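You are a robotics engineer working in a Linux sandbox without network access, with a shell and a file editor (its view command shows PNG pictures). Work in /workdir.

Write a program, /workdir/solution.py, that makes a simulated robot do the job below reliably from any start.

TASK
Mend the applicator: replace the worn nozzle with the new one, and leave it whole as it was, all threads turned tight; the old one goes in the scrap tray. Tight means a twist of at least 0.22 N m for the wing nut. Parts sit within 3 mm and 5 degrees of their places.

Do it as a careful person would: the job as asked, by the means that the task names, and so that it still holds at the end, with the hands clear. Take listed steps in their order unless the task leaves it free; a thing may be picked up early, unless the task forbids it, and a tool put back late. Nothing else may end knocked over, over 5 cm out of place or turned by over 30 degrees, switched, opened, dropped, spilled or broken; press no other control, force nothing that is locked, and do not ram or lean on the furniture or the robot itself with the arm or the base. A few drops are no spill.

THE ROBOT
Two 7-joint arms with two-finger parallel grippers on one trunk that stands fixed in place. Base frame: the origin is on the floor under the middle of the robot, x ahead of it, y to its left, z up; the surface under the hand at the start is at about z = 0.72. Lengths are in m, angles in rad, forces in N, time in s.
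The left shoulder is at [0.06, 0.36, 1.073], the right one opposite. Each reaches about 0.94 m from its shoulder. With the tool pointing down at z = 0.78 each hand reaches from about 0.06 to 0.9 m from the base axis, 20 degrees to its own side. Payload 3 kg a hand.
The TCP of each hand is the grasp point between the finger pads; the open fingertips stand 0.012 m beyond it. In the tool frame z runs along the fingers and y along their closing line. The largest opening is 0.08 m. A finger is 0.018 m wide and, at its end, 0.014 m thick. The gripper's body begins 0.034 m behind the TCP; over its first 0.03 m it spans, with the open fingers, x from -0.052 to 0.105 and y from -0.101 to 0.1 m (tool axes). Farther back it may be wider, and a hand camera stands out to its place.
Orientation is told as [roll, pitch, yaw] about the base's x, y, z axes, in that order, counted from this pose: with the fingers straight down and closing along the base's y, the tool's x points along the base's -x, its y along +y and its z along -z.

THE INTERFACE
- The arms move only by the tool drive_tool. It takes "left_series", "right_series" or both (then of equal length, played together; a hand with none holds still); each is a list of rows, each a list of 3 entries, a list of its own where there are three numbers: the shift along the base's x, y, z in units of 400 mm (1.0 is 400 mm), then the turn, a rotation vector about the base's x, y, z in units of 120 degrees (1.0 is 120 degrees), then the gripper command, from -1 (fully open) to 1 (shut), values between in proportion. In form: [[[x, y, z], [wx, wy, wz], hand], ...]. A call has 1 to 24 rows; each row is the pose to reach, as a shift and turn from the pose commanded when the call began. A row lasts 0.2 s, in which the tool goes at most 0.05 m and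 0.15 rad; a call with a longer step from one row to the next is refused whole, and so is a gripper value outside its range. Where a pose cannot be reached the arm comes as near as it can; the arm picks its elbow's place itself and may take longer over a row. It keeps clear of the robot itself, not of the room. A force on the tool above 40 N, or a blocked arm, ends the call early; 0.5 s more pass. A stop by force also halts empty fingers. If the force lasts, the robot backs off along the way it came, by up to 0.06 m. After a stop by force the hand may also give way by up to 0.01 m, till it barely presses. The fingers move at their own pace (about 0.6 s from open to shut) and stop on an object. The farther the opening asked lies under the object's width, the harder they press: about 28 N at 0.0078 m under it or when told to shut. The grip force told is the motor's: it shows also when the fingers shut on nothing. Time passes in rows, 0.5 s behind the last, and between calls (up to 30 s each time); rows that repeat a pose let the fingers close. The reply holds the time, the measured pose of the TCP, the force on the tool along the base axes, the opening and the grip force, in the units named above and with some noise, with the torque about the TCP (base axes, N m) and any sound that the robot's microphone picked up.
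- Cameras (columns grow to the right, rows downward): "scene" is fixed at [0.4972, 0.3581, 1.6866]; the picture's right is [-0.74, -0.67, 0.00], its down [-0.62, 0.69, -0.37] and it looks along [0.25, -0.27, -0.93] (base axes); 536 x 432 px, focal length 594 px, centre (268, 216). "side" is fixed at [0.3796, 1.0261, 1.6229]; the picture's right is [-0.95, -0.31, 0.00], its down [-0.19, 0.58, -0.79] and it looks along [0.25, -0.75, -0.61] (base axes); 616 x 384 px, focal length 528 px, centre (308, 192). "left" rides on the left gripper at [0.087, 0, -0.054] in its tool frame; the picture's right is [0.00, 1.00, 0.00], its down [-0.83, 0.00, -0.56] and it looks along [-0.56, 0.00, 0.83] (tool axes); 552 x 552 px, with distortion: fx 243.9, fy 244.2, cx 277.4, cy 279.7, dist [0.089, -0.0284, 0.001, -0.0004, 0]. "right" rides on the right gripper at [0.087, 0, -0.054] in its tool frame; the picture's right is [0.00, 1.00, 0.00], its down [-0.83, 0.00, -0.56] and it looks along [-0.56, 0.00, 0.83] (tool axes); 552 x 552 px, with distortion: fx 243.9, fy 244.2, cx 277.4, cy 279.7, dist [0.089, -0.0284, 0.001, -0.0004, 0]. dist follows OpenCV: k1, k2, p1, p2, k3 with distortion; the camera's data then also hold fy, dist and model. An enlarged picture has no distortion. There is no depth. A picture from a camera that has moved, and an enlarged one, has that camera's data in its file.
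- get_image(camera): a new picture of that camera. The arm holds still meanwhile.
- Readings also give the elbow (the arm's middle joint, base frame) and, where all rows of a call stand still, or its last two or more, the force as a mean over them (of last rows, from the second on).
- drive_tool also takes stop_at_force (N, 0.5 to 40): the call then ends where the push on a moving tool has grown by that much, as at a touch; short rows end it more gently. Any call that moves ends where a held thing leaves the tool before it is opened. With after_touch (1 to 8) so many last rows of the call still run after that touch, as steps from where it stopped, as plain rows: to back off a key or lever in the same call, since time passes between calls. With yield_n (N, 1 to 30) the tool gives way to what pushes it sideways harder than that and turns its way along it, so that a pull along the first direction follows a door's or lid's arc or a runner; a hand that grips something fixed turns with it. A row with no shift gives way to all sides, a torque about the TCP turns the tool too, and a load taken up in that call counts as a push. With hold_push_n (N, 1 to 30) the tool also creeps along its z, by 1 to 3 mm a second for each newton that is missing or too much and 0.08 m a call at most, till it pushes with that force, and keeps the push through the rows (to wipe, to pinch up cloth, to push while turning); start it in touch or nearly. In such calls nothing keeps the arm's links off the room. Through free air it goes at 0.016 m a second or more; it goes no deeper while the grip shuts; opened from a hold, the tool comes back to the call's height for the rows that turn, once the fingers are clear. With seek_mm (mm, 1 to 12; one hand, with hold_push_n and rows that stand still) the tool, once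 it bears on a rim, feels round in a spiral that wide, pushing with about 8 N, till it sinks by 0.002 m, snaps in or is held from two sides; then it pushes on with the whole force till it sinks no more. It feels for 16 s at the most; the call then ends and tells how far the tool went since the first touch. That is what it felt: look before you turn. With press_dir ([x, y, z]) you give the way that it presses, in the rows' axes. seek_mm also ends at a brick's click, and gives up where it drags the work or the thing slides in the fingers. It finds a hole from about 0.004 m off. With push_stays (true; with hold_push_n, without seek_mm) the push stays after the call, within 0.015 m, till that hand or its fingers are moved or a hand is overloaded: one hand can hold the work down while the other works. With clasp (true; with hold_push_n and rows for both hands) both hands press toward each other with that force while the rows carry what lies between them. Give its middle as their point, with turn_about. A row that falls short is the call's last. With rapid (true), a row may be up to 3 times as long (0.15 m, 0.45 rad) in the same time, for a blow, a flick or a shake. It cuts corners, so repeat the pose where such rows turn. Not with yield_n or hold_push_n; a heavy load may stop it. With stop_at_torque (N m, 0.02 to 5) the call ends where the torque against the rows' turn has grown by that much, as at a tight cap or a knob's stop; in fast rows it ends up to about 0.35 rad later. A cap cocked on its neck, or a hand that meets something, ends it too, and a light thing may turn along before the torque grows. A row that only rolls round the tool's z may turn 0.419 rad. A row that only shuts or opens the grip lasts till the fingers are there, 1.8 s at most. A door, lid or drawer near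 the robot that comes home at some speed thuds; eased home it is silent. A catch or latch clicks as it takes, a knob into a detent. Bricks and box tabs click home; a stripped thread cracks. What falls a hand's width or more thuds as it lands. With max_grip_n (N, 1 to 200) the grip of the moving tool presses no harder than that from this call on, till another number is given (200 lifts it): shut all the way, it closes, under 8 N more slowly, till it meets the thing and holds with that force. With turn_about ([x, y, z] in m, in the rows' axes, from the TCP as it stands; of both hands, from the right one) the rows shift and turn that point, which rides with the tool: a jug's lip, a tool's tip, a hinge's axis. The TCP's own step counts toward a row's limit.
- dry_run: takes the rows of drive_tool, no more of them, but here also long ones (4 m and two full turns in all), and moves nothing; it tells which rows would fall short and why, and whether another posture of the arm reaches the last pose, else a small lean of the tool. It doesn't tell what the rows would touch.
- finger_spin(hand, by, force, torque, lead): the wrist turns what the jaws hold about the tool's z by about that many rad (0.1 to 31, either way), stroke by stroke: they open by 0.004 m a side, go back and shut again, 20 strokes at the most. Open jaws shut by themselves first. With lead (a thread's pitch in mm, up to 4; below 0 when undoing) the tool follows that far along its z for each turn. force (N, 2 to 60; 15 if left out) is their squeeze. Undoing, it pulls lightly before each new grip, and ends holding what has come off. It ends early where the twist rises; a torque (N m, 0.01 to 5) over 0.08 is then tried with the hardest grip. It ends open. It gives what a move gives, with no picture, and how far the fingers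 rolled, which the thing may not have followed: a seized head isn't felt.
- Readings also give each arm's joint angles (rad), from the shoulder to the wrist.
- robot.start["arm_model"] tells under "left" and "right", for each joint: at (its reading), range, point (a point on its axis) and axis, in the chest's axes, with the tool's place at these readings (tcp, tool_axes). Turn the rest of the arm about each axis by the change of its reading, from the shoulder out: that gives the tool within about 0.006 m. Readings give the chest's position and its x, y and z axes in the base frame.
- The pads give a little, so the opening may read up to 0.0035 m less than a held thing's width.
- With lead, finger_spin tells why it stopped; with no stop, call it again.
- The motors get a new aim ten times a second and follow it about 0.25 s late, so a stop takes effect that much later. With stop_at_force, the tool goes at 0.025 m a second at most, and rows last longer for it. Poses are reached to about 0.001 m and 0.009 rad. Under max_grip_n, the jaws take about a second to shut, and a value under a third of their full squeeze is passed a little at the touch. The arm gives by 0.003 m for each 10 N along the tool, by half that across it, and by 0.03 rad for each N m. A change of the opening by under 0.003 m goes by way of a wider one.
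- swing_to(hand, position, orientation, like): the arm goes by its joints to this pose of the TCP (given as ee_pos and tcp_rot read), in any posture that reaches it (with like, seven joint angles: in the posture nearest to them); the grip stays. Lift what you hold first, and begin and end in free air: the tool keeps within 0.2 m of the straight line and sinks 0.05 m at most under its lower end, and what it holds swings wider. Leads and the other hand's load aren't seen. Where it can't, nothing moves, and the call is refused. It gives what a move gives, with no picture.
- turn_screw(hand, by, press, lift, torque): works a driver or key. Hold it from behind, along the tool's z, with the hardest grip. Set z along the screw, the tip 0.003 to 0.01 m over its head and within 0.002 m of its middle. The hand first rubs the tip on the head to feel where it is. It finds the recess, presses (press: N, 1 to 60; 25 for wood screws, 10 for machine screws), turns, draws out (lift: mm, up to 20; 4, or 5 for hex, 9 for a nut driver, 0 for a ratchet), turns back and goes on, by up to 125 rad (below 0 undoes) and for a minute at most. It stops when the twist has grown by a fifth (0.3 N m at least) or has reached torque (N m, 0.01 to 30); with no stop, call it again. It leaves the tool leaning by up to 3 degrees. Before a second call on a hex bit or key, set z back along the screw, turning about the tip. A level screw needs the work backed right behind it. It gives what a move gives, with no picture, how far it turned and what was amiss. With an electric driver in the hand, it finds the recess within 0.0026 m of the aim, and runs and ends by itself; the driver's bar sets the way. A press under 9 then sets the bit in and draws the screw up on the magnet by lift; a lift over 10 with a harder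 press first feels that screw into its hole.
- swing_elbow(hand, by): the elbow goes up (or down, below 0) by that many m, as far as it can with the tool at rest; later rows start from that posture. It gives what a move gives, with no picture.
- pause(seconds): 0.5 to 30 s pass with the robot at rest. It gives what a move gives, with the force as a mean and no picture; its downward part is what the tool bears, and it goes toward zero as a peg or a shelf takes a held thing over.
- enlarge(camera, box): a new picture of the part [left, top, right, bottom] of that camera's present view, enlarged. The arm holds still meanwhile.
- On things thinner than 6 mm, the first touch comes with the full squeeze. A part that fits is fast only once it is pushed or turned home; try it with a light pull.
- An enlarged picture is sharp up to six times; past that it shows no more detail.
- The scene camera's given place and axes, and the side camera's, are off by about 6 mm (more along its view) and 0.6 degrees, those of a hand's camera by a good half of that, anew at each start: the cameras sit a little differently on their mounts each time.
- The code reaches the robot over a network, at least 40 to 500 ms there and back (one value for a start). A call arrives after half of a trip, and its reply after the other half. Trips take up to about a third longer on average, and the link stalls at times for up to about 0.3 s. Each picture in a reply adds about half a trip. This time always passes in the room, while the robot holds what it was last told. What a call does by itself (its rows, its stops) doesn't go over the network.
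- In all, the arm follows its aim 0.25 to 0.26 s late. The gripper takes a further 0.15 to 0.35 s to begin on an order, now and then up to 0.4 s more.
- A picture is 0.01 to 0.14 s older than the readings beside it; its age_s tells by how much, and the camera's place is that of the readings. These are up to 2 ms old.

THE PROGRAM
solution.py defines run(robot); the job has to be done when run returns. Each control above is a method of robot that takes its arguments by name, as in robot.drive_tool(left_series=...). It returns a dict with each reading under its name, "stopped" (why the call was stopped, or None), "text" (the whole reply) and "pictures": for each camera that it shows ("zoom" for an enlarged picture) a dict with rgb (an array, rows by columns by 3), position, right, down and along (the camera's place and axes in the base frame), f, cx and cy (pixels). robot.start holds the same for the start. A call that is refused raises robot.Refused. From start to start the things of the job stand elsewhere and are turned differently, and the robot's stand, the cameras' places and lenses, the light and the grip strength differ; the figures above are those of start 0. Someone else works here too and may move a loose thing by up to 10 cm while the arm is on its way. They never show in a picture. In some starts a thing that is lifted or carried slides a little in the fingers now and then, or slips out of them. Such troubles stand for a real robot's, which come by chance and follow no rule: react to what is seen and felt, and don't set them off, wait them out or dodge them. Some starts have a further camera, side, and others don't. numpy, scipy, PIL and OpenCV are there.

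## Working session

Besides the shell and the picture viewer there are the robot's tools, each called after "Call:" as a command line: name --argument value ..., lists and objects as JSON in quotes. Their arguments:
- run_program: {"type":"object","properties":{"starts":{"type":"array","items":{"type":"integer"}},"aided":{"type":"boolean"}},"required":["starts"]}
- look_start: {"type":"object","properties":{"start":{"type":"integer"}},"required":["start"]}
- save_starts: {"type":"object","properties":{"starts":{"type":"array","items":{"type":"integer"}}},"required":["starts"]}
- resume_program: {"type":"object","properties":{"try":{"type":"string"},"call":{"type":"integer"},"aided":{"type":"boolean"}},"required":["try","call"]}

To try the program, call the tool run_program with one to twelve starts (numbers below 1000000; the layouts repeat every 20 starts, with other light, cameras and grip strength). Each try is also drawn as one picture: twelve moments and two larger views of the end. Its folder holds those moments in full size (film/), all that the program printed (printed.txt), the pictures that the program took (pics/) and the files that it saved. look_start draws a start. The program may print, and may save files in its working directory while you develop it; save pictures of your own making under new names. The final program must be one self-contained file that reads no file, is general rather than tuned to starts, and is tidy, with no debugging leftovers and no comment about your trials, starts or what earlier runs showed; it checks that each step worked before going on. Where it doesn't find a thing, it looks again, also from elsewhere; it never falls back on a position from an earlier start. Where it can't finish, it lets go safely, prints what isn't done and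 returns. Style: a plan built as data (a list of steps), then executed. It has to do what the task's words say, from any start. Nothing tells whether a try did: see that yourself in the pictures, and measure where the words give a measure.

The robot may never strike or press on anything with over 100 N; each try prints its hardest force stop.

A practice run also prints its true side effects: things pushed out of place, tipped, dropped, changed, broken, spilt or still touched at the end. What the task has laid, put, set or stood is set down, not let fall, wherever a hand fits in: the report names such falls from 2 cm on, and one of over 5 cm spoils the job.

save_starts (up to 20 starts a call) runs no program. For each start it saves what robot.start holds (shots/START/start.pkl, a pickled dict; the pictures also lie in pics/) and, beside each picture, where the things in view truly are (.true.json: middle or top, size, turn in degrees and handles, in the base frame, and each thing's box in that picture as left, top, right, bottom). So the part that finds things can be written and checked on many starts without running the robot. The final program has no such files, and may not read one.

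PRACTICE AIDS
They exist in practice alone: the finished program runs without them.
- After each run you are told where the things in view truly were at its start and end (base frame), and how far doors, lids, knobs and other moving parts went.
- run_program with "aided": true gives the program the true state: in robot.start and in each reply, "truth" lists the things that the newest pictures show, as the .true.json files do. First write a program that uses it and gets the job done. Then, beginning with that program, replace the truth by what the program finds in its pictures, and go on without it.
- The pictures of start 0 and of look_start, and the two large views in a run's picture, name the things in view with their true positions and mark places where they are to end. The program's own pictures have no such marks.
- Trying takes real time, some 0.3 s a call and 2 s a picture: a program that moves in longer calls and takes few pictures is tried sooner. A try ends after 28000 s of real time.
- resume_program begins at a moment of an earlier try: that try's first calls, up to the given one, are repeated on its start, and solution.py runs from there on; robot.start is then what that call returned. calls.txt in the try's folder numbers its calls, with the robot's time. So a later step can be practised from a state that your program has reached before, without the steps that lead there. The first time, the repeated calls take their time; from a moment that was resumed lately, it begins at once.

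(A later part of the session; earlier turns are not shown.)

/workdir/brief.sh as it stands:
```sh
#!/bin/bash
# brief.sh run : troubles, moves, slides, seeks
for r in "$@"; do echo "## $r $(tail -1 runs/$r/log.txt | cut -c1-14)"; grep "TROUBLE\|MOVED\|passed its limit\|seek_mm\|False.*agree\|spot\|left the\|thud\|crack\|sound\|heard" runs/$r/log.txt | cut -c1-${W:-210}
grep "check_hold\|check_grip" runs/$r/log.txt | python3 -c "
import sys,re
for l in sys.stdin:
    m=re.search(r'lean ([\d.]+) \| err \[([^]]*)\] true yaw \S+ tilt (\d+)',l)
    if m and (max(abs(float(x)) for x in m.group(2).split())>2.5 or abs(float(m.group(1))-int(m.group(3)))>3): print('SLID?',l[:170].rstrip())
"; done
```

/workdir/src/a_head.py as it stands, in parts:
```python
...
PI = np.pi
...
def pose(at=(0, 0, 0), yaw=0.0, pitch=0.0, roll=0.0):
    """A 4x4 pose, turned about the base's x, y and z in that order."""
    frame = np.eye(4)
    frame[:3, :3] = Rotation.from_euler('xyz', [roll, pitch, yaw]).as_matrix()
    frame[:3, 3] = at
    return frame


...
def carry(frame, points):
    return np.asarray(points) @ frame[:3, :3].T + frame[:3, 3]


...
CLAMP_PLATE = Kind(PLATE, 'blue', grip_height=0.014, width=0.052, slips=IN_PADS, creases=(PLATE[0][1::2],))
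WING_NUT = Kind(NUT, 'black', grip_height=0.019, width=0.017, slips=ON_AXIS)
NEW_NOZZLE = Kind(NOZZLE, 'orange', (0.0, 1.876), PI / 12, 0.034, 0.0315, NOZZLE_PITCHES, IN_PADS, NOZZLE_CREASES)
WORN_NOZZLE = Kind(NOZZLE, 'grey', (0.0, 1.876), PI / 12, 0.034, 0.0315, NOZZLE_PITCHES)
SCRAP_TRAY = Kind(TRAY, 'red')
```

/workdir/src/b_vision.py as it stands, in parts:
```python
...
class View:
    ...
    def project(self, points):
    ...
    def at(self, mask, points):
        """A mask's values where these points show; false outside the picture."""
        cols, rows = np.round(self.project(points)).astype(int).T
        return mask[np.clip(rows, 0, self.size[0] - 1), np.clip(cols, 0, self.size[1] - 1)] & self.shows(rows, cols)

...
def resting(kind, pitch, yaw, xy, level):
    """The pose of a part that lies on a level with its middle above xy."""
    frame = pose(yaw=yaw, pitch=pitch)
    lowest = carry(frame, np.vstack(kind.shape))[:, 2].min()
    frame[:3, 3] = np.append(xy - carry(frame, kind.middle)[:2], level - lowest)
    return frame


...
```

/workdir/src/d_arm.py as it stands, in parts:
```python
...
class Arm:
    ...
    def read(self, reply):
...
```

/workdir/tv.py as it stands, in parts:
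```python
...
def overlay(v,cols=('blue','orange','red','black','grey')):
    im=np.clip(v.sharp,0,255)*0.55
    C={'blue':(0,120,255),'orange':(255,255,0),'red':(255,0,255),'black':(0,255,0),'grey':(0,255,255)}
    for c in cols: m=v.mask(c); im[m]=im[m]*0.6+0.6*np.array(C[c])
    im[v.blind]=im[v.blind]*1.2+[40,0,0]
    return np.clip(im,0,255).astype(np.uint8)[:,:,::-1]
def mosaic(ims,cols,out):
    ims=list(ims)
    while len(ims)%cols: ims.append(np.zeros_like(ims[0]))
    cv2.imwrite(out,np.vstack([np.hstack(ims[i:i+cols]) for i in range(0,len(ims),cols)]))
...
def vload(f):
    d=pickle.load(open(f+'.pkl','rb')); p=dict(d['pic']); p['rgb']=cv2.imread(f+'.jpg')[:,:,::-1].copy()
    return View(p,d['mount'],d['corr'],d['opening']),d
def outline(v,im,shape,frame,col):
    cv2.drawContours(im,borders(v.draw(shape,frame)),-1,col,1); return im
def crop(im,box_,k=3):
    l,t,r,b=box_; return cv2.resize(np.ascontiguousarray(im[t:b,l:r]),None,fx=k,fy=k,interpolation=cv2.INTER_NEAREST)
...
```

Call:
run_program --starts '[2,3,4,5,6,7,9,12,14,17,18,19]' --aided true

```text
start 2: the program ran to its end; ended at 531 s after 236 calls; force stops 0; side effects: none; picture: runs/017_start2/film.png
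truly, at the start (base frame, m): new nozzle middle [0.604, 0.245, 0.75], turned 86.0 degrees; clamp plate middle [0.735, 0.25, 0.794], turned -90.0 degrees; wing nut middle [0.735, 0.306, 0.813], turned -90.0 degrees; wing nut middle [0.735, 0.194, 0.813], turned -90.0 degrees; worn nozzle middle [0.735, 0.25, 0.803], turned -90.0 degrees; scrap top [0.615, -0.032, 0.724], turned -73.0 degrees; green plug middle [0.621, 0.395, 0.727], turned 1.0 degrees; scrap tray middle [0.615, -0.032, 0.735], turned -73.0 degrees; blue plug middle [0.657, 0.455, 0.727], turned 1.0 degrees; red plug middle [0.693, 0.395, 0.727], turned 1.0 degrees
truly, at the end (base frame, m): new nozzle middle [0.736, 0.25, 0.803], turned 58.0 degrees; clamp plate middle [0.736, 0.251, 0.794], turned -90.0 degrees; wing nut middle [0.735, 0.306, 0.819], turned 70.0 degrees; wing nut middle [0.735, 0.194, 0.819], turned 95.0 degrees; worn nozzle middle [0.616, -0.032, 0.754], turned -75.0 degrees; scrap top [0.615, -0.032, 0.724], turned -73.0 degrees; green plug middle [0.621, 0.395, 0.727], turned 1.0 degrees; red plug middle [0.693, 0.395, 0.727], turned 1.0 degrees; blue plug middle [0.657, 0.455, 0.727], turned 1.0 degrees; white plug middle [0.729, 0.455, 0.727], turned 1.0 degrees

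start 3: the program ran to its end; ended at 498 s after 234 calls; force stops 0; side effects: none; picture: runs/017_start3/film.png
truly, at the start (base frame, m): new nozzle middle [0.599, 0.075, 0.75], turned -39.0 degrees; clamp plate middle [0.735, 0.2, 0.794], turned -90.0 degrees; wing nut middle [0.735, 0.256, 0.813], turned -90.0 degrees; wing nut middle [0.735, 0.144, 0.813], turned -90.0 degrees; worn nozzle middle [0.735, 0.2, 0.803], turned -90.0 degrees; scrap top [0.738, -0.128, 0.724], turned -78.0 degrees; scrap tray middle [0.738, -0.128, 0.735], turned -78.0 degrees; green plug middle [0.621, 0.345, 0.727], turned 1.0 degrees; blue plug middle [0.657, 0.405, 0.727], turned 1.0 degrees; red plug middle [0.693, 0.345, 0.727], turned 1.0 degrees
truly, at the end (base frame, m): new nozzle middle [0.735, 0.2, 0.803], turned -55.0 degrees; clamp plate middle [0.734, 0.199, 0.794], turned -90.0 degrees; wing nut middle [0.735, 0.256, 0.819], turned 87.0 degrees; wing nut middle [0.735, 0.144, 0.819], turned 58.0 degrees; worn nozzle middle [0.737, -0.129, 0.754], turned -89.0 degrees; scrap top [0.738, -0.128, 0.724], turned -78.0 degrees; green plug middle [0.621, 0.345, 0.727], turned 1.0 degrees; blue plug middle [0.657, 0.405, 0.727], turned 1.0 degrees; red plug middle [0.693, 0.345, 0.727], turned 1.0 degrees; white plug middle [0.729, 0.405, 0.727], turned 1.0 degrees

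start 4: the program ran to its end; ended at 542 s after 249 calls; force stops 0; side effects: none; picture: runs/017_start4/film.png
truly, at the start (base frame, m): new nozzle middle [0.66, 0.202, 0.75], turned -78.0 degrees; clamp plate middle [0.735, 0.2, 0.794], turned -90.0 degrees; wing nut middle [0.735, 0.256, 0.813], turned -90.0 degrees; wing nut middle [0.735, 0.144, 0.813], turned -90.0 degrees; worn nozzle middle [0.735, 0.2, 0.803], turned -90.0 degrees; scrap top [0.656, -0.15, 0.724], turned -89.0 degrees; scrap tray middle [0.656, -0.15, 0.735], turned -89.0 degrees; green plug middle [0.621, 0.345, 0.727], turned 1.0 degrees; blue plug middle [0.657, 0.405, 0.727], turned 1.0 degrees; red plug middle [0.693, 0.345, 0.727], turned 1.0 degrees; white plug middle [0.729, 0.405, 0.727], turned 1.0 degrees
truly, at the end (base frame, m): new nozzle middle [0.735, 0.2, 0.803], turned -106.0 degrees; clamp plate middle [0.736, 0.201, 0.794], turned -90.0 degrees; wing nut middle [0.735, 0.256, 0.819], turned 65.0 degrees; wing nut middle [0.665, 0.046, 0.733], turned -14.0 degrees; worn nozzle middle [0.657, -0.15, 0.754], turned -90.0 degrees; scrap top [0.656, -0.15, 0.724], turned -89.0 degrees; green plug middle [0.621, 0.345, 0.727], turned 1.0 degrees; blue plug middle [0.657, 0.405, 0.727], turned 1.0 degrees; red plug middle [0.693, 0.345, 0.727], turned 1.0 degrees; white plug middle [0.729, 0.405, 0.727], turned 1.0 degrees
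start the right nut on its stud: a move was stopped (stopped in row 15 (left hand): the held thing left the tool; the commanded pose is now the measured one)
start the right nut on its stud: the hand met something on its way down
start the right nut on its stud: the hand met something on its way down
start the right nut on its stud: the hand met something on its way down
NOT DONE: start the right nut on its stud; run the right nut down; tighten the right nut; tighten the left nut; try the right nut again; inspect the work

start 5: the program ran to its end; ended at 452 s after 205 calls; force stops 0; side effects: none; picture: runs/017_start5/film.png
truly, at the start (base frame, m): new nozzle middle [0.631, 0.017, 0.75], turned -139.0 degrees; clamp plate middle [0.735, 0.2, 0.794], turned -90.0 degrees; wing nut middle [0.735, 0.256, 0.813], turned -90.0 degrees; wing nut middle [0.735, 0.144, 0.813], turned -90.0 degrees; worn nozzle middle [0.735, 0.2, 0.803], turned -90.0 degrees; scrap top [0.667, -0.133, 0.724], turned -76.0 degrees; green plug middle [0.621, 0.345, 0.727], turned 1.0 degrees; red plug middle [0.693, 0.345, 0.727], turned 1.0 degrees; blue plug middle [0.657, 0.405, 0.727], turned 1.0 degrees; scrap tray middle [0.667, -0.133, 0.735], turned -76.0 degrees; white plug middle [0.729, 0.405, 0.727], turned 1.0 degrees
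truly, at the end (base frame, m): new nozzle middle [0.631, 0.017, 0.75], turned -139.0 degrees; clamp plate middle [0.735, 0.199, 0.794], turned -89.0 degrees; wing nut middle [0.62, 0.259, 0.733], turned -1.0 degrees; wing nut middle [0.622, 0.16, 0.733], turned -1.0 degrees; worn nozzle middle [0.736, 0.199, 0.803], turned -90.0 degrees; scrap top [0.667, -0.133, 0.724], turned -76.0 degrees; green plug middle [0.621, 0.345, 0.727], turned 1.0 degrees; blue plug middle [0.657, 0.405, 0.727], turned 1.0 degrees; red plug middle [0.693, 0.345, 0.727], turned 1.0 degrees; white plug middle [0.729, 0.405, 0.727], turned 1.0 degrees
put the clamp plate aside: the clamp plate does not come up
put the clamp plate aside: the clamp plate slipped out of the fingers
put the clamp plate aside: the clamp plate is nowhere to be seen
put the clamp plate aside: the hand met something on its way down
NOT DONE: put the clamp plate aside; put the worn nozzle in the scrap tray; fit the new nozzle; fit the clamp plate; start the left nut on its stud; run the left nut down; start the right nut on its stud; run the right nut down; tighten the right nut; tighten the left nut; try the right nut again; inspect the work

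start 6: the program ran to its end; ended at 576 s after 241 calls; force stops 0; side effects: none; picture: runs/017_start6/film.png
truly, at the start (base frame, m): new nozzle middle [0.656, 0.097, 0.75], turned 133.0 degrees; clamp plate middle [0.735, 0.15, 0.794], turned -90.0 degrees; wing nut middle [0.735, 0.206, 0.813], turned -90.0 degrees; wing nut middle [0.735, 0.094, 0.813], turned -90.0 degrees; worn nozzle middle [0.735, 0.15, 0.803], turned -90.0 degrees; scrap top [0.748, -0.143, 0.724], turned -132.0 degrees; green plug middle [0.621, 0.295, 0.727], turned 1.0 degrees; blue plug middle [0.657, 0.355, 0.727], turned 1.0 degrees; scrap tray middle [0.748, -0.143, 0.735], turned -132.0 degrees; red plug middle [0.693, 0.295, 0.727], turned 1.0 degrees; white plug middle [0.729, 0.355, 0.727], turned 1.0 degrees
truly, at the end (base frame, m): new nozzle middle [0.734, 0.15, 0.803], turned 100.0 degrees; clamp plate middle [0.735, 0.149, 0.794], turned -90.0 degrees; wing nut middle [0.735, 0.206, 0.819], turned 82.0 degrees; wing nut middle [0.735, 0.094, 0.819], turned 52.0 degrees; worn nozzle middle [0.73, -0.129, 0.754], turned -60.0 degrees; scrap top [0.748, -0.143, 0.724], turned -132.0 degrees; green plug middle [0.621, 0.295, 0.727], turned 1.0 degrees; blue plug middle [0.657, 0.355, 0.727], turned 1.0 degrees; red plug middle [0.693, 0.295, 0.727], turned 1.0 degrees; white plug middle [0.729, 0.355, 0.727], turned 1.0 degrees

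start 7: the program ran to its end; ended at 523 s after 232 calls; force stops 0; side effects: none; picture: runs/017_start7/film.png
truly, at the start (base frame, m): new nozzle middle [0.609, 0.202, 0.75], turned 147.0 degrees; clamp plate middle [0.735, 0.15, 0.794], turned -90.0 degrees; wing nut middle [0.735, 0.206, 0.813], turned -90.0 degrees; wing nut middle [0.735, 0.094, 0.813], turned -90.0 degrees; worn nozzle middle [0.735, 0.15, 0.803], turned -90.0 degrees; scrap top [0.707, -0.003, 0.724], turned 63.0 degrees; scrap tray middle [0.707, -0.003, 0.735], turned 63.0 degrees; green plug middle [0.621, 0.295, 0.727], turned 1.0 degrees; blue plug middle [0.657, 0.355, 0.727], turned 1.0 degrees; red plug middle [0.693, 0.295, 0.727], turned 1.0 degrees; white plug middle [0.729, 0.355, 0.727], turned 1.0 degrees
truly, at the end (base frame, m): new nozzle middle [0.736, 0.151, 0.803], turned 124.0 degrees; clamp plate middle [0.735, 0.151, 0.794], turned -90.0 degrees; wing nut middle [0.735, 0.206, 0.819], turned -111.0 degrees; wing nut middle [0.57, -0.01, 0.733], turned -91.0 degrees; worn nozzle middle [0.709, -0.003, 0.754], turned -120.0 degrees; scrap top [0.707, -0.003, 0.724], turned 63.0 degrees; green plug middle [0.621, 0.295, 0.727], turned 1.0 degrees; blue plug middle [0.657, 0.355, 0.727], turned 1.0 degrees; red plug middle [0.693, 0.295, 0.727], turned 1.0 degrees; white plug middle [0.729, 0.355, 0.727], turned 1.0 degrees
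start the right nut on its stud: the hand met something on its way down
start the right nut on its stud: the hand met something on its way down
start the right nut on its stud: the hand met something on its way down
start the right nut on its stud: the hand met something on its way down
NOT DONE: start the right nut on its stud; run the right nut down; tighten the right nut; tighten the left nut; try the right nut again; inspect the work

start 9: the program ran to its end; ended at 493 s after 223 calls; force stops 0; side effects: none; picture: runs/017_start9/film.png
truly, at the start (base frame, m): new nozzle middle [0.595, 0.207, 0.75], turned 135.0 degrees; clamp plate middle [0.735, 0.2, 0.794], turned -90.0 degrees; wing nut middle [0.735, 0.256, 0.813], turned -90.0 degrees; wing nut middle [0.735, 0.144, 0.813], turned -90.0 degrees; worn nozzle middle [0.735, 0.2, 0.803], turned -90.0 degrees; scrap top [0.714, -0.054, 0.724], turned -55.0 degrees; green plug middle [0.621, 0.345, 0.727], turned 1.0 degrees; scrap tray middle [0.714, -0.054, 0.735], turned -55.0 degrees; blue plug middle [0.657, 0.405, 0.727], turned 1.0 degrees; red plug middle [0.693, 0.345, 0.727], turned 1.0 degrees
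truly, at the end (base frame, m): new nozzle middle [0.735, 0.199, 0.803], turned 111.0 degrees; clamp plate middle [0.735, 0.199, 0.794], turned -90.0 degrees; wing nut middle [0.6, -0.12, 0.733], turned -67.0 degrees; wing nut middle [0.761, 0.34, 0.733], turned -156.0 degrees; worn nozzle middle [0.713, -0.055, 0.754], turned -75.0 degrees; scrap top [0.714, -0.054, 0.724], turned -55.0 degrees; green plug middle [0.621, 0.345, 0.727], turned 1.0 degrees; blue plug middle [0.657, 0.405, 0.727], turned 1.0 degrees; red plug middle [0.693, 0.345, 0.727], turned 1.0 degrees; white plug middle [0.729, 0.405, 0.727], turned 1.0 degrees
start the left nut on its stud: a move was stopped (the hand fell short of its aim)
start the left nut on its stud: a move was stopped (the hand fell short of its aim)
start the left nut on its stud: a move was stopped (the hand fell short of its aim)
start the left nut on its stud: a move was stopped (the hand fell short of its aim)
NOT DONE: start the left nut on its stud; run the left nut down; start the right nut on its stud; run the right nut down; tighten the right nut; tighten the left nut; try the right nut again; inspect the work
withdraw the hand: a move was stopped (the hand fell short of its aim)

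start 12: the program ran to its end; ended at 244 s after 89 calls; force stops 0; side effects: none; picture: runs/017_start12/film.png
truly, at the start (base frame, m): new nozzle middle [0.609, 0.124, 0.75], turned 159.0 degrees; clamp plate middle [0.735, 0.2, 0.794], turned -90.0 degrees; wing nut middle [0.735, 0.256, 0.813], turned -90.0 degrees; wing nut middle [0.735, 0.144, 0.813], turned -90.0 degrees; worn nozzle middle [0.735, 0.2, 0.803], turned -90.0 degrees; scrap top [0.67, -0.148, 0.724], turned -94.0 degrees; green plug middle [0.621, 0.345, 0.727], turned 1.0 degrees; blue plug middle [0.657, 0.405, 0.727], turned 1.0 degrees; red plug middle [0.693, 0.345, 0.727], turned 1.0 degrees; white plug middle [0.729, 0.405, 0.727], turned 1.0 degrees; scrap tray middle [0.67, -0.148, 0.735], turned -94.0 degrees
truly, at the end (base frame, m): new nozzle middle [0.609, 0.124, 0.75], turned 159.0 degrees; clamp plate middle [0.736, 0.2, 0.794], turned -90.0 degrees; wing nut middle [0.61, 0.262, 0.729], turned -21.0 degrees; wing nut middle [0.735, 0.144, 0.813], turned -90.0 degrees; worn nozzle middle [0.736, 0.199, 0.804], turned -90.0 degrees; scrap top [0.67, -0.148, 0.724], turned -94.0 degrees; green plug middle [0.621, 0.345, 0.727], turned 1.0 degrees; blue plug middle [0.657, 0.405, 0.727], turned 1.0 degrees; red plug middle [0.693, 0.345, 0.727], turned 1.0 degrees; white plug middle [0.729, 0.405, 0.727], turned 1.0 degrees
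put the left nut aside: the left nut slipped out of the fingers
put the left nut aside: the hand met something on its way down
put the left nut aside: the hand met something on its way down
put the left nut aside: the hand met something on its way down
NOT DONE: put the left nut aside; unscrew the right nut; put the right nut aside; put the clamp plate aside; put the worn nozzle in the scrap tray; fit the new nozzle; fit the clamp plate; start the left nut on its stud; run the left nut down; start the right nut on its stud; run the right nut down; tighten the right nut; tighten the left nut; try the right nut again; inspect the work

start 14: the program ran to its end; ended at 521 s after 232 calls; force stops 0; side effects: none; picture: runs/017_start14/film.png
truly, at the start (base frame, m): new nozzle middle [0.631, -0.008, 0.75], turned -44.0 degrees; clamp plate middle [0.735, 0.2, 0.794], turned -90.0 degrees; wing nut middle [0.735, 0.256, 0.813], turned -90.0 degrees; wing nut middle [0.735, 0.144, 0.813], turned -90.0 degrees; worn nozzle middle [0.735, 0.2, 0.803], turned -90.0 degrees; scrap top [0.822, -0.072, 0.724], turned -78.0 degrees; green plug middle [0.621, 0.345, 0.727], turned 1.0 degrees; blue plug middle [0.657, 0.405, 0.727], turned 1.0 degrees; red plug middle [0.693, 0.345, 0.727], turned 1.0 degrees; white plug middle [0.729, 0.405, 0.727], turned 1.0 degrees; scrap tray middle [0.822, -0.072, 0.735], turned -78.0 degrees
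truly, at the end (base frame, m): new nozzle middle [0.734, 0.201, 0.803], turned -53.0 degrees; clamp plate middle [0.735, 0.201, 0.794], turned -90.0 degrees; wing nut middle [0.735, 0.256, 0.819], turned 86.0 degrees; wing nut middle [0.735, 0.144, 0.819], turned 77.0 degrees; worn nozzle middle [0.803, -0.06, 0.754], turned -75.0 degrees; scrap top [0.822, -0.072, 0.724], turned -78.0 degrees; green plug middle [0.621, 0.345, 0.727], turned 1.0 degrees; blue plug middle [0.657, 0.405, 0.727], turned 1.0 degrees; red plug middle [0.693, 0.345, 0.727], turned 1.0 degrees; white plug middle [0.729, 0.405, 0.727], turned 1.0 degrees

start 17: the program ran to its end; ended at 480 s after 177 calls; force stops 0; side effects: none; picture: runs/017_start17/film.png
truly, at the start (base frame, m): new nozzle middle [0.611, 0.075, 0.75], turned -125.0 degrees; clamp plate middle [0.735, 0.2, 0.794], turned -90.0 degrees; wing nut middle [0.735, 0.256, 0.813], turned -90.0 degrees; wing nut middle [0.735, 0.144, 0.813], turned -90.0 degrees; worn nozzle middle [0.735, 0.2, 0.803], turned -90.0 degrees; scrap top [0.715, -0.156, 0.724], turned -90.0 degrees; green plug middle [0.621, 0.345, 0.727], turned 1.0 degrees; blue plug middle [0.657, 0.405, 0.727], turned 1.0 degrees; red plug middle [0.693, 0.345, 0.727], turned 1.0 degrees; white plug middle [0.729, 0.405, 0.727], turned 1.0 degrees; scrap tray middle [0.715, -0.156, 0.735], turned -90.0 degrees
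truly, at the end (base frame, m): new nozzle middle [0.611, 0.075, 0.75], turned -125.0 degrees; clamp plate middle [0.741, 0.01, 0.726], turned 0.0 degrees; wing nut middle [0.621, 0.26, 0.733], turned 179.0 degrees; wing nut middle [0.6, -0.06, 0.733], turned -45.0 degrees; worn nozzle middle [0.715, -0.157, 0.754], turned -90.0 degrees; scrap top [0.715, -0.156, 0.724], turned -90.0 degrees; green plug middle [0.621, 0.345, 0.727], turned 1.0 degrees; blue plug middle [0.657, 0.405, 0.727], turned 1.0 degrees; red plug middle [0.693, 0.345, 0.727], turned 1.0 degrees; white plug middle [0.729, 0.405, 0.727], turned 1.0 degrees
put the worn nozzle in the scrap tray: the worn nozzle is not in the tray
put the worn nozzle in the scrap tray: a move was stopped (the hand fell short of its aim)
put the worn nozzle in the scrap tray: a move was stopped (the hand fell short of its aim)
put the worn nozzle in the scrap tray: a move was stopped (the hand fell short of its aim)
NOT DONE: put the worn nozzle in the scrap tray; fit the new nozzle; fit the clamp plate; start the left nut on its stud; run the left nut down; start the right nut on its stud; run the right nut down; tighten the right nut; tighten the left nut; try the right nut again; inspect the work
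withdraw the hand: a move was stopped (the hand fell short of its aim)

start 18: the program ran to its end; ended at 395 s after 174 calls; force stops 0; side effects: none; picture: runs/017_start18/film.png
truly, at the start (base frame, m): new nozzle middle [0.594, -0.058, 0.75], turned -165.0 degrees; clamp plate middle [0.735, 0.2, 0.794], turned -90.0 degrees; wing nut middle [0.735, 0.256, 0.813], turned -90.0 degrees; wing nut middle [0.735, 0.144, 0.813], turned -90.0 degrees; worn nozzle middle [0.735, 0.2, 0.803], turned -90.0 degrees; scrap top [0.745, -0.109, 0.724], turned -80.0 degrees; scrap tray middle [0.745, -0.109, 0.735], turned -80.0 degrees; green plug middle [0.621, 0.345, 0.727], turned 1.0 degrees; blue plug middle [0.657, 0.405, 0.727], turned 1.0 degrees; red plug middle [0.693, 0.345, 0.727], turned 1.0 degrees; white plug middle [0.729, 0.405, 0.727], turned 1.0 degrees
truly, at the end (base frame, m): new nozzle middle [0.594, -0.058, 0.75], turned -165.0 degrees; clamp plate middle [0.62, 0.08, 0.726], turned -90.0 degrees; wing nut middle [0.619, 0.26, 0.733], turned 0.0 degrees; wing nut middle [0.741, 0.03, 0.733], turned -45.0 degrees; worn nozzle middle [0.746, -0.108, 0.754], turned -90.0 degrees; scrap top [0.745, -0.109, 0.724], turned -80.0 degrees; red plug middle [0.693, 0.345, 0.727], turned 1.0 degrees; white plug middle [0.729, 0.405, 0.727], turned 1.0 degrees
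put the worn nozzle in the scrap tray: the worn nozzle is not in the tray
put the worn nozzle in the scrap tray: a move was stopped (the hand fell short of its aim)
put the worn nozzle in the scrap tray: a move was stopped (the hand fell short of its aim)
put the worn nozzle in the scrap tray: a move was stopped (the hand fell short of its aim)
NOT DONE: put the worn nozzle in the scrap tray; fit the new nozzle; fit the clamp plate; start the left nut on its stud; run the left nut down; start the right nut on its stud; run the right nut down; tighten the right nut; tighten the left nut; try the right nut again; inspect the work

start 19: the program ran to its end; ended at 466 s after 209 calls; force stops 0; side effects: none; picture: runs/017_start19/film.png
truly, at the start (base frame, m): new nozzle middle [0.638, 0.048, 0.75], turned -44.0 degrees; clamp plate middle [0.735, 0.2, 0.794], turned -90.0 degrees; wing nut middle [0.735, 0.256, 0.813], turned -90.0 degrees; wing nut middle [0.735, 0.144, 0.813], turned -90.0 degrees; worn nozzle middle [0.735, 0.2, 0.803], turned -90.0 degrees; scrap top [0.674, -0.119, 0.724], turned 69.0 degrees; scrap tray middle [0.674, -0.119, 0.735], turned 69.0 degrees; green plug middle [0.621, 0.345, 0.727], turned 1.0 degrees; blue plug middle [0.657, 0.405, 0.727], turned 1.0 degrees; red plug middle [0.693, 0.345, 0.727], turned 1.0 degrees; white plug middle [0.729, 0.405, 0.727], turned 1.0 degrees
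truly, at the end (base frame, m): new nozzle middle [0.733, 0.066, 0.752], turned -62.0 degrees; clamp plate middle [0.59, 0.2, 0.726], turned -90.0 degrees; wing nut middle [0.73, 0.0, 0.733], turned -1.0 degrees; wing nut middle [0.57, -0.04, 0.733], turned -91.0 degrees; worn nozzle middle [0.675, -0.119, 0.754], turned -105.0 degrees; scrap top [0.674, -0.119, 0.724], turned 69.0 degrees; red plug middle [0.693, 0.345, 0.727], turned 1.0 degrees; white plug middle [0.729, 0.405, 0.727], turned 1.0 degrees
fit the new nozzle: a move was stopped (stopped in row 8 (left hand): the held thing left the tool; the commanded pose is now the measured one)
fit the new nozzle: a move was stopped (the hand fell short of its aim)
fit the new nozzle: a move was stopped (the hand fell short of its aim)
fit the new nozzle: a move was stopped (the hand fell short of its aim)
NOT DONE: fit the new nozzle; fit the clamp plate; start the left nut on its stud; run the left nut down; start the right nut on its stud; run the right nut down; tighten the right nut; tighten the left nut; try the right nut again; inspect the work
withdraw the hand: a move was stopped (the hand fell short of its aim)
withdraw the hand: a move was stopped (the hand fell short of its aim)
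```

```bash
cd /workdir && W=200 ./brief.sh 017_start{2,3,6,14,4,5,7}
```

```text
## 017_start2 [236 531s]   d
[26 40s] spot True new nozzle at [0.6044 0.2458 0.7507] yaw -3.5 lean 0.0 | err [0.4 0.8 0.7] true yaw 86.0 tilt 0 score 0.91  
[26 40s] spot True scrap tray at [ 0.6159 -0.0324  0.7352] yaw 106.4 lean 0.0 | err [ 0.9 -0.4  0.2] true yaw -73.0 tilt 0 score 0.95  
[158 375s] MOVED new nozzle [0.604 0.245 0.75 ] -> [0.599 0.191 0.751] 86.0 0
[159 375s] confirm False new nozzle at [0.6044 0.2458 0.7507] yaw -3.5 lean 0.0 | err [ 5.4 54.8 -0.3] true yaw 86.0 tilt 0 agree 0.00  
[159 375s] spot True new nozzle at [0.597  0.1937 0.7507] yaw -1.4 lean 0.0 | err [-2.   2.7 -0.3] true yaw 86.0 tilt 0 score 0.89  
[171 412s]   drive 3 {'hold_push_n': 6, 'seek_mm': 5} [0.7365, 0.25, 0.8063] [-0.007, -0.07, -0.766] F [-17.2, 4.6, 10.3] T 0.04 w 0.0308 ['the left tool went since the first touch: [0.0021, -0.0016, 
SLID? [168 390s] check_grip  new nozzle at [0.7353 0.2505 0.8189] yaw -29.8 lean 5.0 | err [ 1.3 -0.5 -1.1] true yaw 57.0 tilt 0  inhand [ -1.7  -0.  -34.1]
SLID? [170 394s] check_hold  new nozzle at [0.7353 0.2505 0.809 ] yaw -29.9 lean 0.3 | err [ 1.3 -1.5 -1. ] true yaw 57.0 tilt 5
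## 017_start3 [234 498s]   d
[26 39s] spot True new nozzle at [0.5992 0.0748 0.7508] yaw 2.2 lean 0.0 | err [ 0.2 -0.2  0.8] true yaw -39.0 tilt 0 score 0.93  
[26 39s] spot True scrap tray at [ 0.7386 -0.131   0.7353] yaw 101.6 lean 0.0 | err [ 0.6 -3.   0.3] true yaw -78.0 tilt 0 score 0.93  
[184 410s]   drive 3 {'hold_push_n': 6, 'seek_mm': 5} [0.734, 0.199, 0.8029] [0.002, -0.004, -1.569] F [2.0, 0.7, -1.6] T -0.01 w 0.0516 ['the left tool went since the first touch: [-0.0018, -0.0012, 
[199 433s]   drive 3 {'hold_push_n': 6, 'seek_mm': 5} [0.735, 0.2564, 0.8266] [0.001, 0.002, 1.524] F [-0.1, 0.4, 0.1] T 0.0 w 0.0171 ['the left tool went since the first touch: [0.0007, 0.0011, -0.00
SLID? [166 371s] check_grip  new nozzle at [0.7364 0.1981 0.8192] yaw -15.1 lean 5.5 | err [ 1.4 -0.9 -0.8] true yaw -54.0 tilt 0  inhand [ -1.8  -0.  -33.6]
SLID? [168 374s] check_hold  new nozzle at [0.7349 0.2008 0.8047] yaw -15.0 lean 0.2 | err [ 0.9 -1.2 -1.3] true yaw -55.0 tilt 6
## 017_start6 [241 576s]   d
[26 45s] spot True new nozzle at [0.6559 0.0976 0.7507] yaw 3.6 lean 0.0 | err [-0.1  0.6  0.7] true yaw 133.0 tilt 0 score 0.94  
[26 45s] spot True scrap tray at [ 0.7472 -0.1423  0.7352] yaw 48.0 lean 0.0 | err [-0.8  0.7  0.2] true yaw -132.0 tilt 0 score 0.95  
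[158 402s] confirm False worn nozzle at [ 0.7289 -0.1289  0.7547] yaw -60.0 lean 0.0 | err [-1.1  0.1  0.7] true yaw -60.0 tilt 0 agree 0.58  
[164 415s] spot True worn nozzle at [ 0.7296 -0.1279  0.7507] yaw 1.8 lean 0.0 | err [-0.4  1.1 -3.3] true yaw -60.0 tilt 0 score 0.76  
## 017_start14 [232 521s]   d
[26 41s] spot True new nozzle at [ 0.631  -0.0067  0.7506] yaw -5.3 lean 0.0 | err [-0.   1.3  0.6] true yaw -44.0 tilt 0 score 0.96  
[26 41s] spot True scrap tray at [ 0.8232 -0.0726  0.7351] yaw 102.2 lean 0.0 | err [ 1.2 -0.6  0.1] true yaw -78.0 tilt 0 score 0.92  
SLID? [166 396s] check_grip  new nozzle at [0.7337 0.2012 0.8203] yaw -14.8 lean 4.1 | err [-0.3  0.2 -0.7] true yaw -52.0 tilt 0  inhand [ -2.3  -0.  -35.5]
SLID? [168 400s] check_hold  new nozzle at [0.7341 0.2007 0.8043] yaw -15.3 lean 0.1 | err [ 0.1 -0.3 -0.7] true yaw -52.0 tilt 4
## 017_start4 [249 542s]   d
[26 39s] spot True new nozzle at [0.6607 0.2022 0.7505] yaw 0.6 lean 0.0 | err [0.7 0.2 0.5] true yaw -78.0 tilt 0 score 0.86  
[26 39s] spot True scrap tray at [ 0.657  -0.1507  0.735 ] yaw 90.8 lean 0.0 | err [ 1.  -0.7  0. ] true yaw -89.0 tilt 0 score 0.94  
[170 400s]   drive 3 {'hold_push_n': 6, 'seek_mm': 5} [0.735, 0.1988, 0.8068] [0.004, -0.047, -0.749] F [-1.5, 0.3, 6.8] T 0.02 w 0.0314 ['the left tool went since the first touch: [-0.0003, -0.0012, 
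[174 406s] MOVED clamp plate [0.65  0.06  0.726] -> [0.605 0.093 0.726] 2.0 0
[175 406s] confirm False clamp plate at [0.6506 0.0601 0.726 ] yaw -0.0 lean 0.0 | err [ 45.6 -32.9   0. ] true yaw 2.0 tilt 0 agree 0.08  
[175 406s] spot True clamp plate at [0.5873 0.0924 0.726 ] yaw 1.6 lean 0.0 | err [-17.7  -0.6   0. ] true yaw 2.0 tilt 0 score 0.90  
[205 458s]   drive 3 {'hold_push_n': 6, 'seek_mm': 5} [0.7352, 0.2558, 0.8259] [0.0, -0.002, 1.166] F [-0.3, -0.3, 0.5] T 0.01 w 0.0171 ['the left tool went since the first touch: [0.0007, 0.0014, -0.
[224 492s]   drive 21  [0.6927, 0.084, 0.8287] [-0.002, 0.0, 0.456] F [-0.8, -0.3, 0.0] T 0.04 w 0.0 ['stopped in row 15 (left hand): the held thing left the tool; the commanded pose is now the measur
[228 499s] confirm False right nut at [ 0.6105 -0.0304  0.7634] yaw -44.5 lean 0.1 | err [-54.5 -76.4  30.4] true yaw -14.0 tilt 0 agree 0.00  
[228 499s] spot True right nut at [0.6656 0.0465 0.7328] yaw -13.2 lean 0.0 | err [ 0.6  0.5 -0.2] true yaw -14.0 tilt 0 score 0.81  
[232 505s] take TROUBLE the hand met something on its way down
[239 521s] take TROUBLE the hand met something on its way down
[246 536s] take TROUBLE the hand met something on its way down
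SLID? [138 332s] check_hold  clamp plate at [0.6496 0.0601 0.7504] yaw -0.1 lean 0.4 | err [0.6 0.1 3.4] true yaw 0.0 tilt 0
SLID? [167 379s] check_grip  new nozzle at [0.7353 0.201  0.82  ] yaw -29.9 lean 3.3 | err [ 0.3  0.  -0. ] true yaw -110.0 tilt 0  inhand [ -1.8   0.  -33.9]
## 017_start5 [205 452s]   d
[26 38s] spot True new nozzle at [0.632  0.0173 0.7506] yaw -2.1 lean 0.0 | err [1.  0.3 0.6] true yaw -139.0 tilt 0 score 0.91  
[26 38s] spot True scrap tray at [ 0.6679 -0.1343  0.7351] yaw 103.2 lean 0.0 | err [ 0.9 -1.3  0.1] true yaw -76.0 tilt 0 score 0.94  
[136 318s]   drive 7 {'stop_at_force': 12} [0.7353, 0.2011, 0.8332] [0.004, -0.003, -1.569] F [0.4, 0.5, 0.4] T 0.0 w 0.0269 ['stopped in row 7 (left hand): the held thing left the tool; the commanded
[136 318s] take TROUBLE the clamp plate does not come up
[137 319s]   drive 9 {'stop_at_force': 15} [0.7353, 0.2008, 0.8482] [0.004, -0.003, -1.569] F [0.3, 0.1, 0.1] T 0.01 w 0.0001 ['stopped in row 5 (left hand): the held thing left the tool; the commande
[138 325s] check_hold TROUBLE the clamp plate slipped out of the fingers
[142 331s] confirm False clamp plate at [0.759  0.0215 0.7514] yaw -45.1 lean 0.1 | err [  24.  -178.5  -42.6] true yaw -90.0 tilt 0 agree 0.00  
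[142 331s] spot False clamp plate at [0.759  0.0215 0.7514] yaw -45.1 lean 0.1 | err [  24.  -178.5  -42.6] true yaw -90.0 tilt 0 score 0.58  
[148 340s] spot False clamp plate at [0.759  0.0215 0.7514] yaw -45.1 lean 0.1 | err [  24.  -178.5  -42.6] true yaw -90.0 tilt 0 score 0.68  
[154 351s] spot False clamp plate at [0.759  0.0215 0.7514] yaw -45.1 lean 0.1 | err [  24.  -178.5  -42.6] true yaw -90.0 tilt 0 score 0.69  
[160 362s] spot False clamp plate at [0.759  0.0215 0.7514] yaw -45.1 lean 0.1 | err [  24.  -178.5  -42.6] true yaw -90.0 tilt 0 score 0.65  
[166 374s] spot False clamp plate at [0.759  0.0215 0.7514] yaw -45.1 lean 0.1 | err [  24.  -178.5  -42.6] true yaw -90.0 tilt 0 score 0.52  
[172 384s] spot False clamp plate at [0.759  0.0215 0.7514] yaw -45.1 lean 0.1 | err [  24.  -178.5  -42.6] true yaw -90.0 tilt 0 score 0.59  
[172 384s] take TROUBLE the clamp plate is nowhere to be seen
[176 394s] confirm False clamp plate at [0.759  0.0215 0.7514] yaw -45.1 lean 0.1 | err [  24.  -178.5  -42.6] true yaw -90.0 tilt 0 agree 0.00  
[176 394s] spot False clamp plate at [0.759  0.0215 0.7514] yaw -45.1 lean 0.1 | err [  24.  -178.5  -42.6] true yaw -90.0 tilt 0 score 0.59  
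[182 404s] spot False clamp plate at [0.759  0.0215 0.7514] yaw -45.1 lean 0.1 | err [  24.  -178.5  -42.6] true yaw -90.0 tilt 0 score 0.68  
[188 414s] spot False clamp plate at [0.759  0.0215 0.7514] yaw -45.1 lean 0.1 | err [  24.  -178.5  -42.6] true yaw -90.0 tilt 0 score 0.69  
[194 426s] spot False clamp plate at [0.759  0.0215 0.7514] yaw -45.1 lean 0.1 | err [  24.  -178.5  -42.6] true yaw -90.0 tilt 0 score 0.65  
[200 437s] spot True clamp plate at [0.7671 0.2693 0.7261] yaw 88.3 lean 0.0 | err [ 32.1  69.3 -67.9] true yaw -90.0 tilt 0 score 0.78  
[202 444s] take TROUBLE the hand met something on its way down
SLID? [72 174s] check_hold  left nut at [0.621  0.2611 0.7575] yaw 0.2 lean 0.3 | err [-0.   0.1  3.5] true yaw -22.0 tilt 0
SLID? [136 318s] check_hold  clamp plate at [0.7353 0.2011 0.8248] yaw -89.9 lean 0.3 | err [ 0.3  1.1 30.8] true yaw -90.0 tilt 0
## 017_start7 [232 522s]   d
[26 42s] spot True new nozzle at [0.6093 0.2029 0.7509] yaw -5.4 lean 0.0 | err [0.3 0.9 0.9] true yaw 147.0 tilt 0 score 0.96  
[26 42s] spot True scrap tray at [ 0.708  -0.0028  0.7354] yaw 63.0 lean 0.0 | err [1.  0.2 0.4] true yaw 63.0 tilt 0 score 0.97  
[127 317s] confirm False right nut at [ 0.5697 -0.0097  0.7332] yaw -90.3 lean 0.0 | err [-0.3  0.3  0.1] true yaw -91.0 tilt 0 agree 0.72  
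[133 326s] spot True right nut at [0.7331 0.121  0.7332] yaw -1.6 lean 0.0 | err [1.331e+02 5.100e+01 1.000e-01] true yaw -139.0 tilt 0 score 0.78  
[173 410s]   drive 3 {'hold_push_n': 6, 'seek_mm': 5} [0.7353, 0.1513, 0.8086] [-0.007, -0.057, -0.749] F [-0.9, -0.9, -0.1] T 0.01 w 0.0307 ['the left tool went since the first touch: [0.0006, 0.0002
[190 445s]   drive 3 {'hold_push_n': 6, 'seek_mm': 5} [0.7339, 0.1514, 0.8023] [0.005, 0.017, -1.573] F [0.6, -1.1, -1.8] T -0.03 w 0.0519 ['the left tool went since the first touch: [-0.0016, 0.0001,
[217 497s] take TROUBLE the hand met something on its way down
[221 503s] take TROUBLE the hand met something on its way down
[225 510s] take TROUBLE the hand met something on its way down
[229 516s] take TROUBLE the hand met something on its way down
SLID? [170 400s] check_grip  new nozzle at [0.7362 0.1502 0.82  ] yaw -29.8 lean 4.5 | err [ 1.2 -0.8 -1. ] true yaw 124.0 tilt 0  inhand [ -1.7   0.  -35.1]
SLID? [172 404s] check_hold  new nozzle at [0.7356 0.15   0.8095] yaw -29.8 lean 0.2 | err [ 1.6 -1.  -0.5] true yaw 124.0 tilt 5
```

```bash
cd /workdir && W=200 ./brief.sh 017_start{9,12,17,18,19}
```

```text
## 017_start9 [223 493s]   d
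[26 39s] spot True new nozzle at [0.5941 0.2068 0.7509] yaw -6.4 lean 0.0 | err [-0.9 -0.2  0.9] true yaw 135.0 tilt 0 score 0.97  
[26 39s] spot True scrap tray at [ 0.7141 -0.0576  0.7354] yaw 124.6 lean 0.0 | err [ 0.1 -3.6  0.4] true yaw -55.0 tilt 0 score 0.93  
[189 425s] confirm False left nut at [ 0.5996 -0.1202  0.7332] yaw -66.2 lean 0.0 | err [-0.4 -0.2  0.1] true yaw -67.0 tilt 0 agree 0.50  
[189 425s] spot False left nut at [ 0.5996 -0.1202  0.7332] yaw -66.2 lean 0.0 | err [-0.4 -0.2  0.1] true yaw -67.0 tilt 0 score 0.50  
[195 435s] spot False left nut at [ 0.5996 -0.1202  0.7332] yaw -66.2 lean 0.0 | err [-0.4 -0.2  0.1] true yaw -67.0 tilt 0 score 0.51  
[201 446s] spot False left nut at [ 0.5996 -0.1202  0.7332] yaw -66.2 lean 0.0 | err [-0.4 -0.2  0.1] true yaw -67.0 tilt 0 score 0.63  
[207 458s] spot True left nut at [0.9478 0.369  0.7332] yaw 90.2 lean 0.0 | err [1.868e+02 2.900e+01 1.000e-01] true yaw -156.0 tilt 0 score 0.74  
[208 463s] take TROUBLE a move was stopped (the hand fell short of its aim)
[211 469s] take TROUBLE a move was stopped (the hand fell short of its aim)
[214 475s] take TROUBLE a move was stopped (the hand fell short of its aim)
[217 481s] take TROUBLE a move was stopped (the hand fell short of its aim)
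SLID? [180 410s] check_hold  clamp plate at [0.7342 0.1993 0.8485] yaw -90.2 lean 0.0 | err [ 0.2 -2.7  0.5] true yaw -90.0 tilt 0
## 017_start12 [89 244s]   dr
[26 49s] spot True new nozzle at [0.6092 0.1242 0.7508] yaw -1.9 lean 0.0 | err [0.2 0.2 0.8] true yaw 159.0 tilt 0 score 0.94  
[26 49s] spot True scrap tray at [ 0.6697 -0.1482  0.7353] yaw 86.1 lean 0.0 | err [-0.3 -0.2  0.3] true yaw -94.0 tilt 0 score 0.93  
[72 206s] check_hold TROUBLE the left nut slipped out of the fingers
[76 213s] confirm False left nut at [0.6204 0.2605 0.7579] yaw 0.4 lean 0.2 | err [10.4 -1.5 28.9] true yaw -21.0 tilt 90 agree 0.23  
[76 213s] spot True left nut at [0.7306 0.2283 0.733 ] yaw 2.4 lean 0.0 | err [ -4.4  84.3 -79.9] true yaw -90.0 tilt 0 score 0.92  
[78 219s] take TROUBLE the hand met something on its way down
[82 228s] take TROUBLE the hand met something on its way down
[86 236s] take TROUBLE the hand met something on its way down
## 017_start17 [177 479s]   d
[26 50s] spot True new nozzle at [0.6112 0.0746 0.7506] yaw 0.4 lean 0.0 | err [ 0.2 -0.4  0.6] true yaw -125.0 tilt 0 score 0.97  
[26 50s] spot True scrap tray at [ 0.7145 -0.1581  0.7351] yaw 90.0 lean 0.0 | err [-0.5 -2.1  0.1] true yaw -90.0 tilt 0 score 0.93  
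[154 415s] confirm False worn nozzle at [ 0.7156 -0.1573  0.7546] yaw -89.7 lean 0.0 | err [ 0.6 -0.3  0.6] true yaw -90.0 tilt 0 agree 0.53  
[160 428s] spot True worn nozzle at [0.7381 0.145  0.7394] yaw -4.9 lean 107.5 | err [ 23.1 302.  -14.6] true yaw -90.0 tilt 0 score 0.75  
[164 446s] take TROUBLE a move was stopped (the hand fell short of its aim)
[167 454s] take TROUBLE a move was stopped (the hand fell short of its aim)
[170 462s] take TROUBLE a move was stopped (the hand fell short of its aim)
## 017_start18 [174 395s]   d
[26 38s] spot True new nozzle at [ 0.5934 -0.0581  0.7506] yaw 1.6 lean 0.0 | err [-0.6 -0.1  0.6] true yaw -165.0 tilt 0 score 0.97  
[26 38s] spot True scrap tray at [ 0.7455 -0.1116  0.7351] yaw 100.7 lean 0.0 | err [ 0.5 -2.6  0.1] true yaw -80.0 tilt 0 score 0.93  
[156 356s] confirm False worn nozzle at [ 0.7458 -0.1086  0.7546] yaw -90.0 lean 0.0 | err [-0.2 -0.6  0.6] true yaw -90.0 tilt 0 agree 0.72  
[162 366s] spot True worn nozzle at [0.7352 0.1472 0.7394] yaw 165.6 lean 107.5 | err [-10.8 255.2 -14.6] true yaw -90.0 tilt 0 score 0.77  
[165 377s] take TROUBLE a move was stopped (the hand fell short of its aim)
[168 383s] take TROUBLE a move was stopped (the hand fell short of its aim)
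[171 388s] take TROUBLE a move was stopped (the hand fell short of its aim)
## 017_start19 [209 466s]   d
[26 38s] spot True new nozzle at [0.6376 0.0481 0.7505] yaw 0.6 lean 0.0 | err [-0.4  0.1  0.5] true yaw -44.0 tilt 0 score 0.96  
[26 38s] spot True scrap tray at [ 0.6738 -0.1205  0.735 ] yaw 68.9 lean 0.0 | err [-0.2 -1.5  0. ] true yaw 69.0 tilt 0 score 0.94  
[131 321s] confirm False right nut at [ 0.5706 -0.0403  0.7328] yaw -90.3 lean 0.0 | err [ 0.6 -0.3 -0.2] true yaw -91.0 tilt 0 agree 0.62  
[137 330s] spot False right nut at [ 0.5706 -0.0403  0.7328] yaw -90.3 lean 0.0 | err [ 0.6 -0.3 -0.2] true yaw -91.0 tilt 0 score 0.49  
[143 341s] spot False right nut at [ 0.5706 -0.0403  0.7328] yaw -90.3 lean 0.0 | err [ 0.6 -0.3 -0.2] true yaw -91.0 tilt 0 score 0.63  
[149 352s] spot True right nut at [0.9469 0.3669 0.7328] yaw 109.6 lean 0.0 | err [ 2.169e+02  3.669e+02 -2.000e-01] true yaw -1.0 tilt 0 score 0.76  
[178 408s] MOVED new nozzle [0.638 0.048 0.75 ] -> [0.709 0.06  0.751] -42.0 0
[179 408s] confirm False new nozzle at [0.6376 0.0481 0.7505] yaw 0.6 lean 0.0 | err [-71.4 -11.9  -0.5] true yaw -42.0 tilt 0 agree 0.01  
[179 408s] spot True new nozzle at [0.7095 0.061  0.7505] yaw -1.7 lean 0.0 | err [ 0.5  1.  -0.5] true yaw -42.0 tilt 0 score 0.98  
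[187 422s]   drive 19  [0.7135, 0.0786, 0.8507] [0.002, -0.004, -1.035] F [-1.0, 0.5, 1.2] T -0.01 w 0.0 ['stopped in row 8 (left hand): the held thing left the tool; the commanded pose is now the mea
[191 429s] confirm False new nozzle at [0.7085 0.0608 0.7806] yaw -2.9 lean 0.1 | err [-24.5  -5.2  28.6] true yaw -62.0 tilt 36 agree 0.65  
[191 429s] spot True new nozzle at [0.7339 0.0674 0.7505] yaw 3.5 lean 0.0 | err [ 0.9  1.4 -1.5] true yaw -62.0 tilt 36 score 0.80  
[193 432s] confirm False new nozzle at [0.7339 0.0674 0.7505] yaw 3.5 lean 0.0 | err [ 0.9  1.4 -1.5] true yaw -62.0 tilt 36 agree 0.69  
[193 432s] spot True new nozzle at [0.735  0.0604 0.7393] yaw -28.1 lean 107.5 | err [  2.   -5.6 -12.7] true yaw -62.0 tilt 36 score 0.77  
[194 437s] take TROUBLE a move was stopped (the hand fell short of its aim)
[197 442s] take TROUBLE a move was stopped (the hand fell short of its aim)
[200 448s] take TROUBLE a move was stopped (the hand fell short of its aim)
```

```bash
cd /workdir && cat > t4.py <<'E'
exec(open('tv.py').read())
K={'clamp plate':CLAMP_PLATE,'new nozzle':NEW_NOZZLE,'worn nozzle':WORN_NOZZLE,'left nut':WING_NUT,'right nut':WING_NUT,'scrap tray':SCRAP_TRAY}
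def show(items,out='m.png',cols=6,half=70,k=2):
    ims=[]
    for f,n,*at in items:
        v,d=vload('runs/'+f); kd=K[n]; fr=d['parts'][n] if not at else at[0]
        c=v.project(carry(fr,[kd.middle]))[0]; c=np.clip(c,half,552-half).astype(int)
        a=np.ascontiguousarray(np.clip(v.sharp,0,255).astype(np.uint8)[:,:,::-1])
        b=np.ascontiguousarray(overlay(v,(kd.colour,))); outline(v,b,kd.shape,fr,(255,255,255))
        bx=(c[0]-half,c[1]-half,c[0]+half,c[1]+half)
        a=crop(a,bx,k); cv2.putText(a,f[4:],(2,14),0,0.5,(0,255,255),1)
        ims+=[a,crop(b,bx,k)]
    mosaic(ims,cols,out)
E
python - <<'E'
exec(open('/workdir/t4.py').read())
show([('017_start7/v127','right nut'),('017_start9/v189','left nut'),('017_start19/v131','right nut'),
('017_start6/v158','worn nozzle'),('017_start17/v154','worn nozzle'),('017_start18/v156','worn nozzle'),
('017_start7/v131','right nut',pose((0.7331,0.121,0.72))),('017_start12/v076','left nut',pose((0.7306,0.2283,0.72))),('017_start9/v205','left nut',pose((0.9478,0.369,0.72),PI/2)),
('017_start17/v158','worn nozzle',resting(WORN_NOZZLE,1.876,-0.08,np.array([0.7381,0.145]),0.72)),('017_start12/v076','left nut',pose((0.61,0.262,0.72))),('017_start19/v193','new nozzle')])
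E
```

```text
(no output)
```

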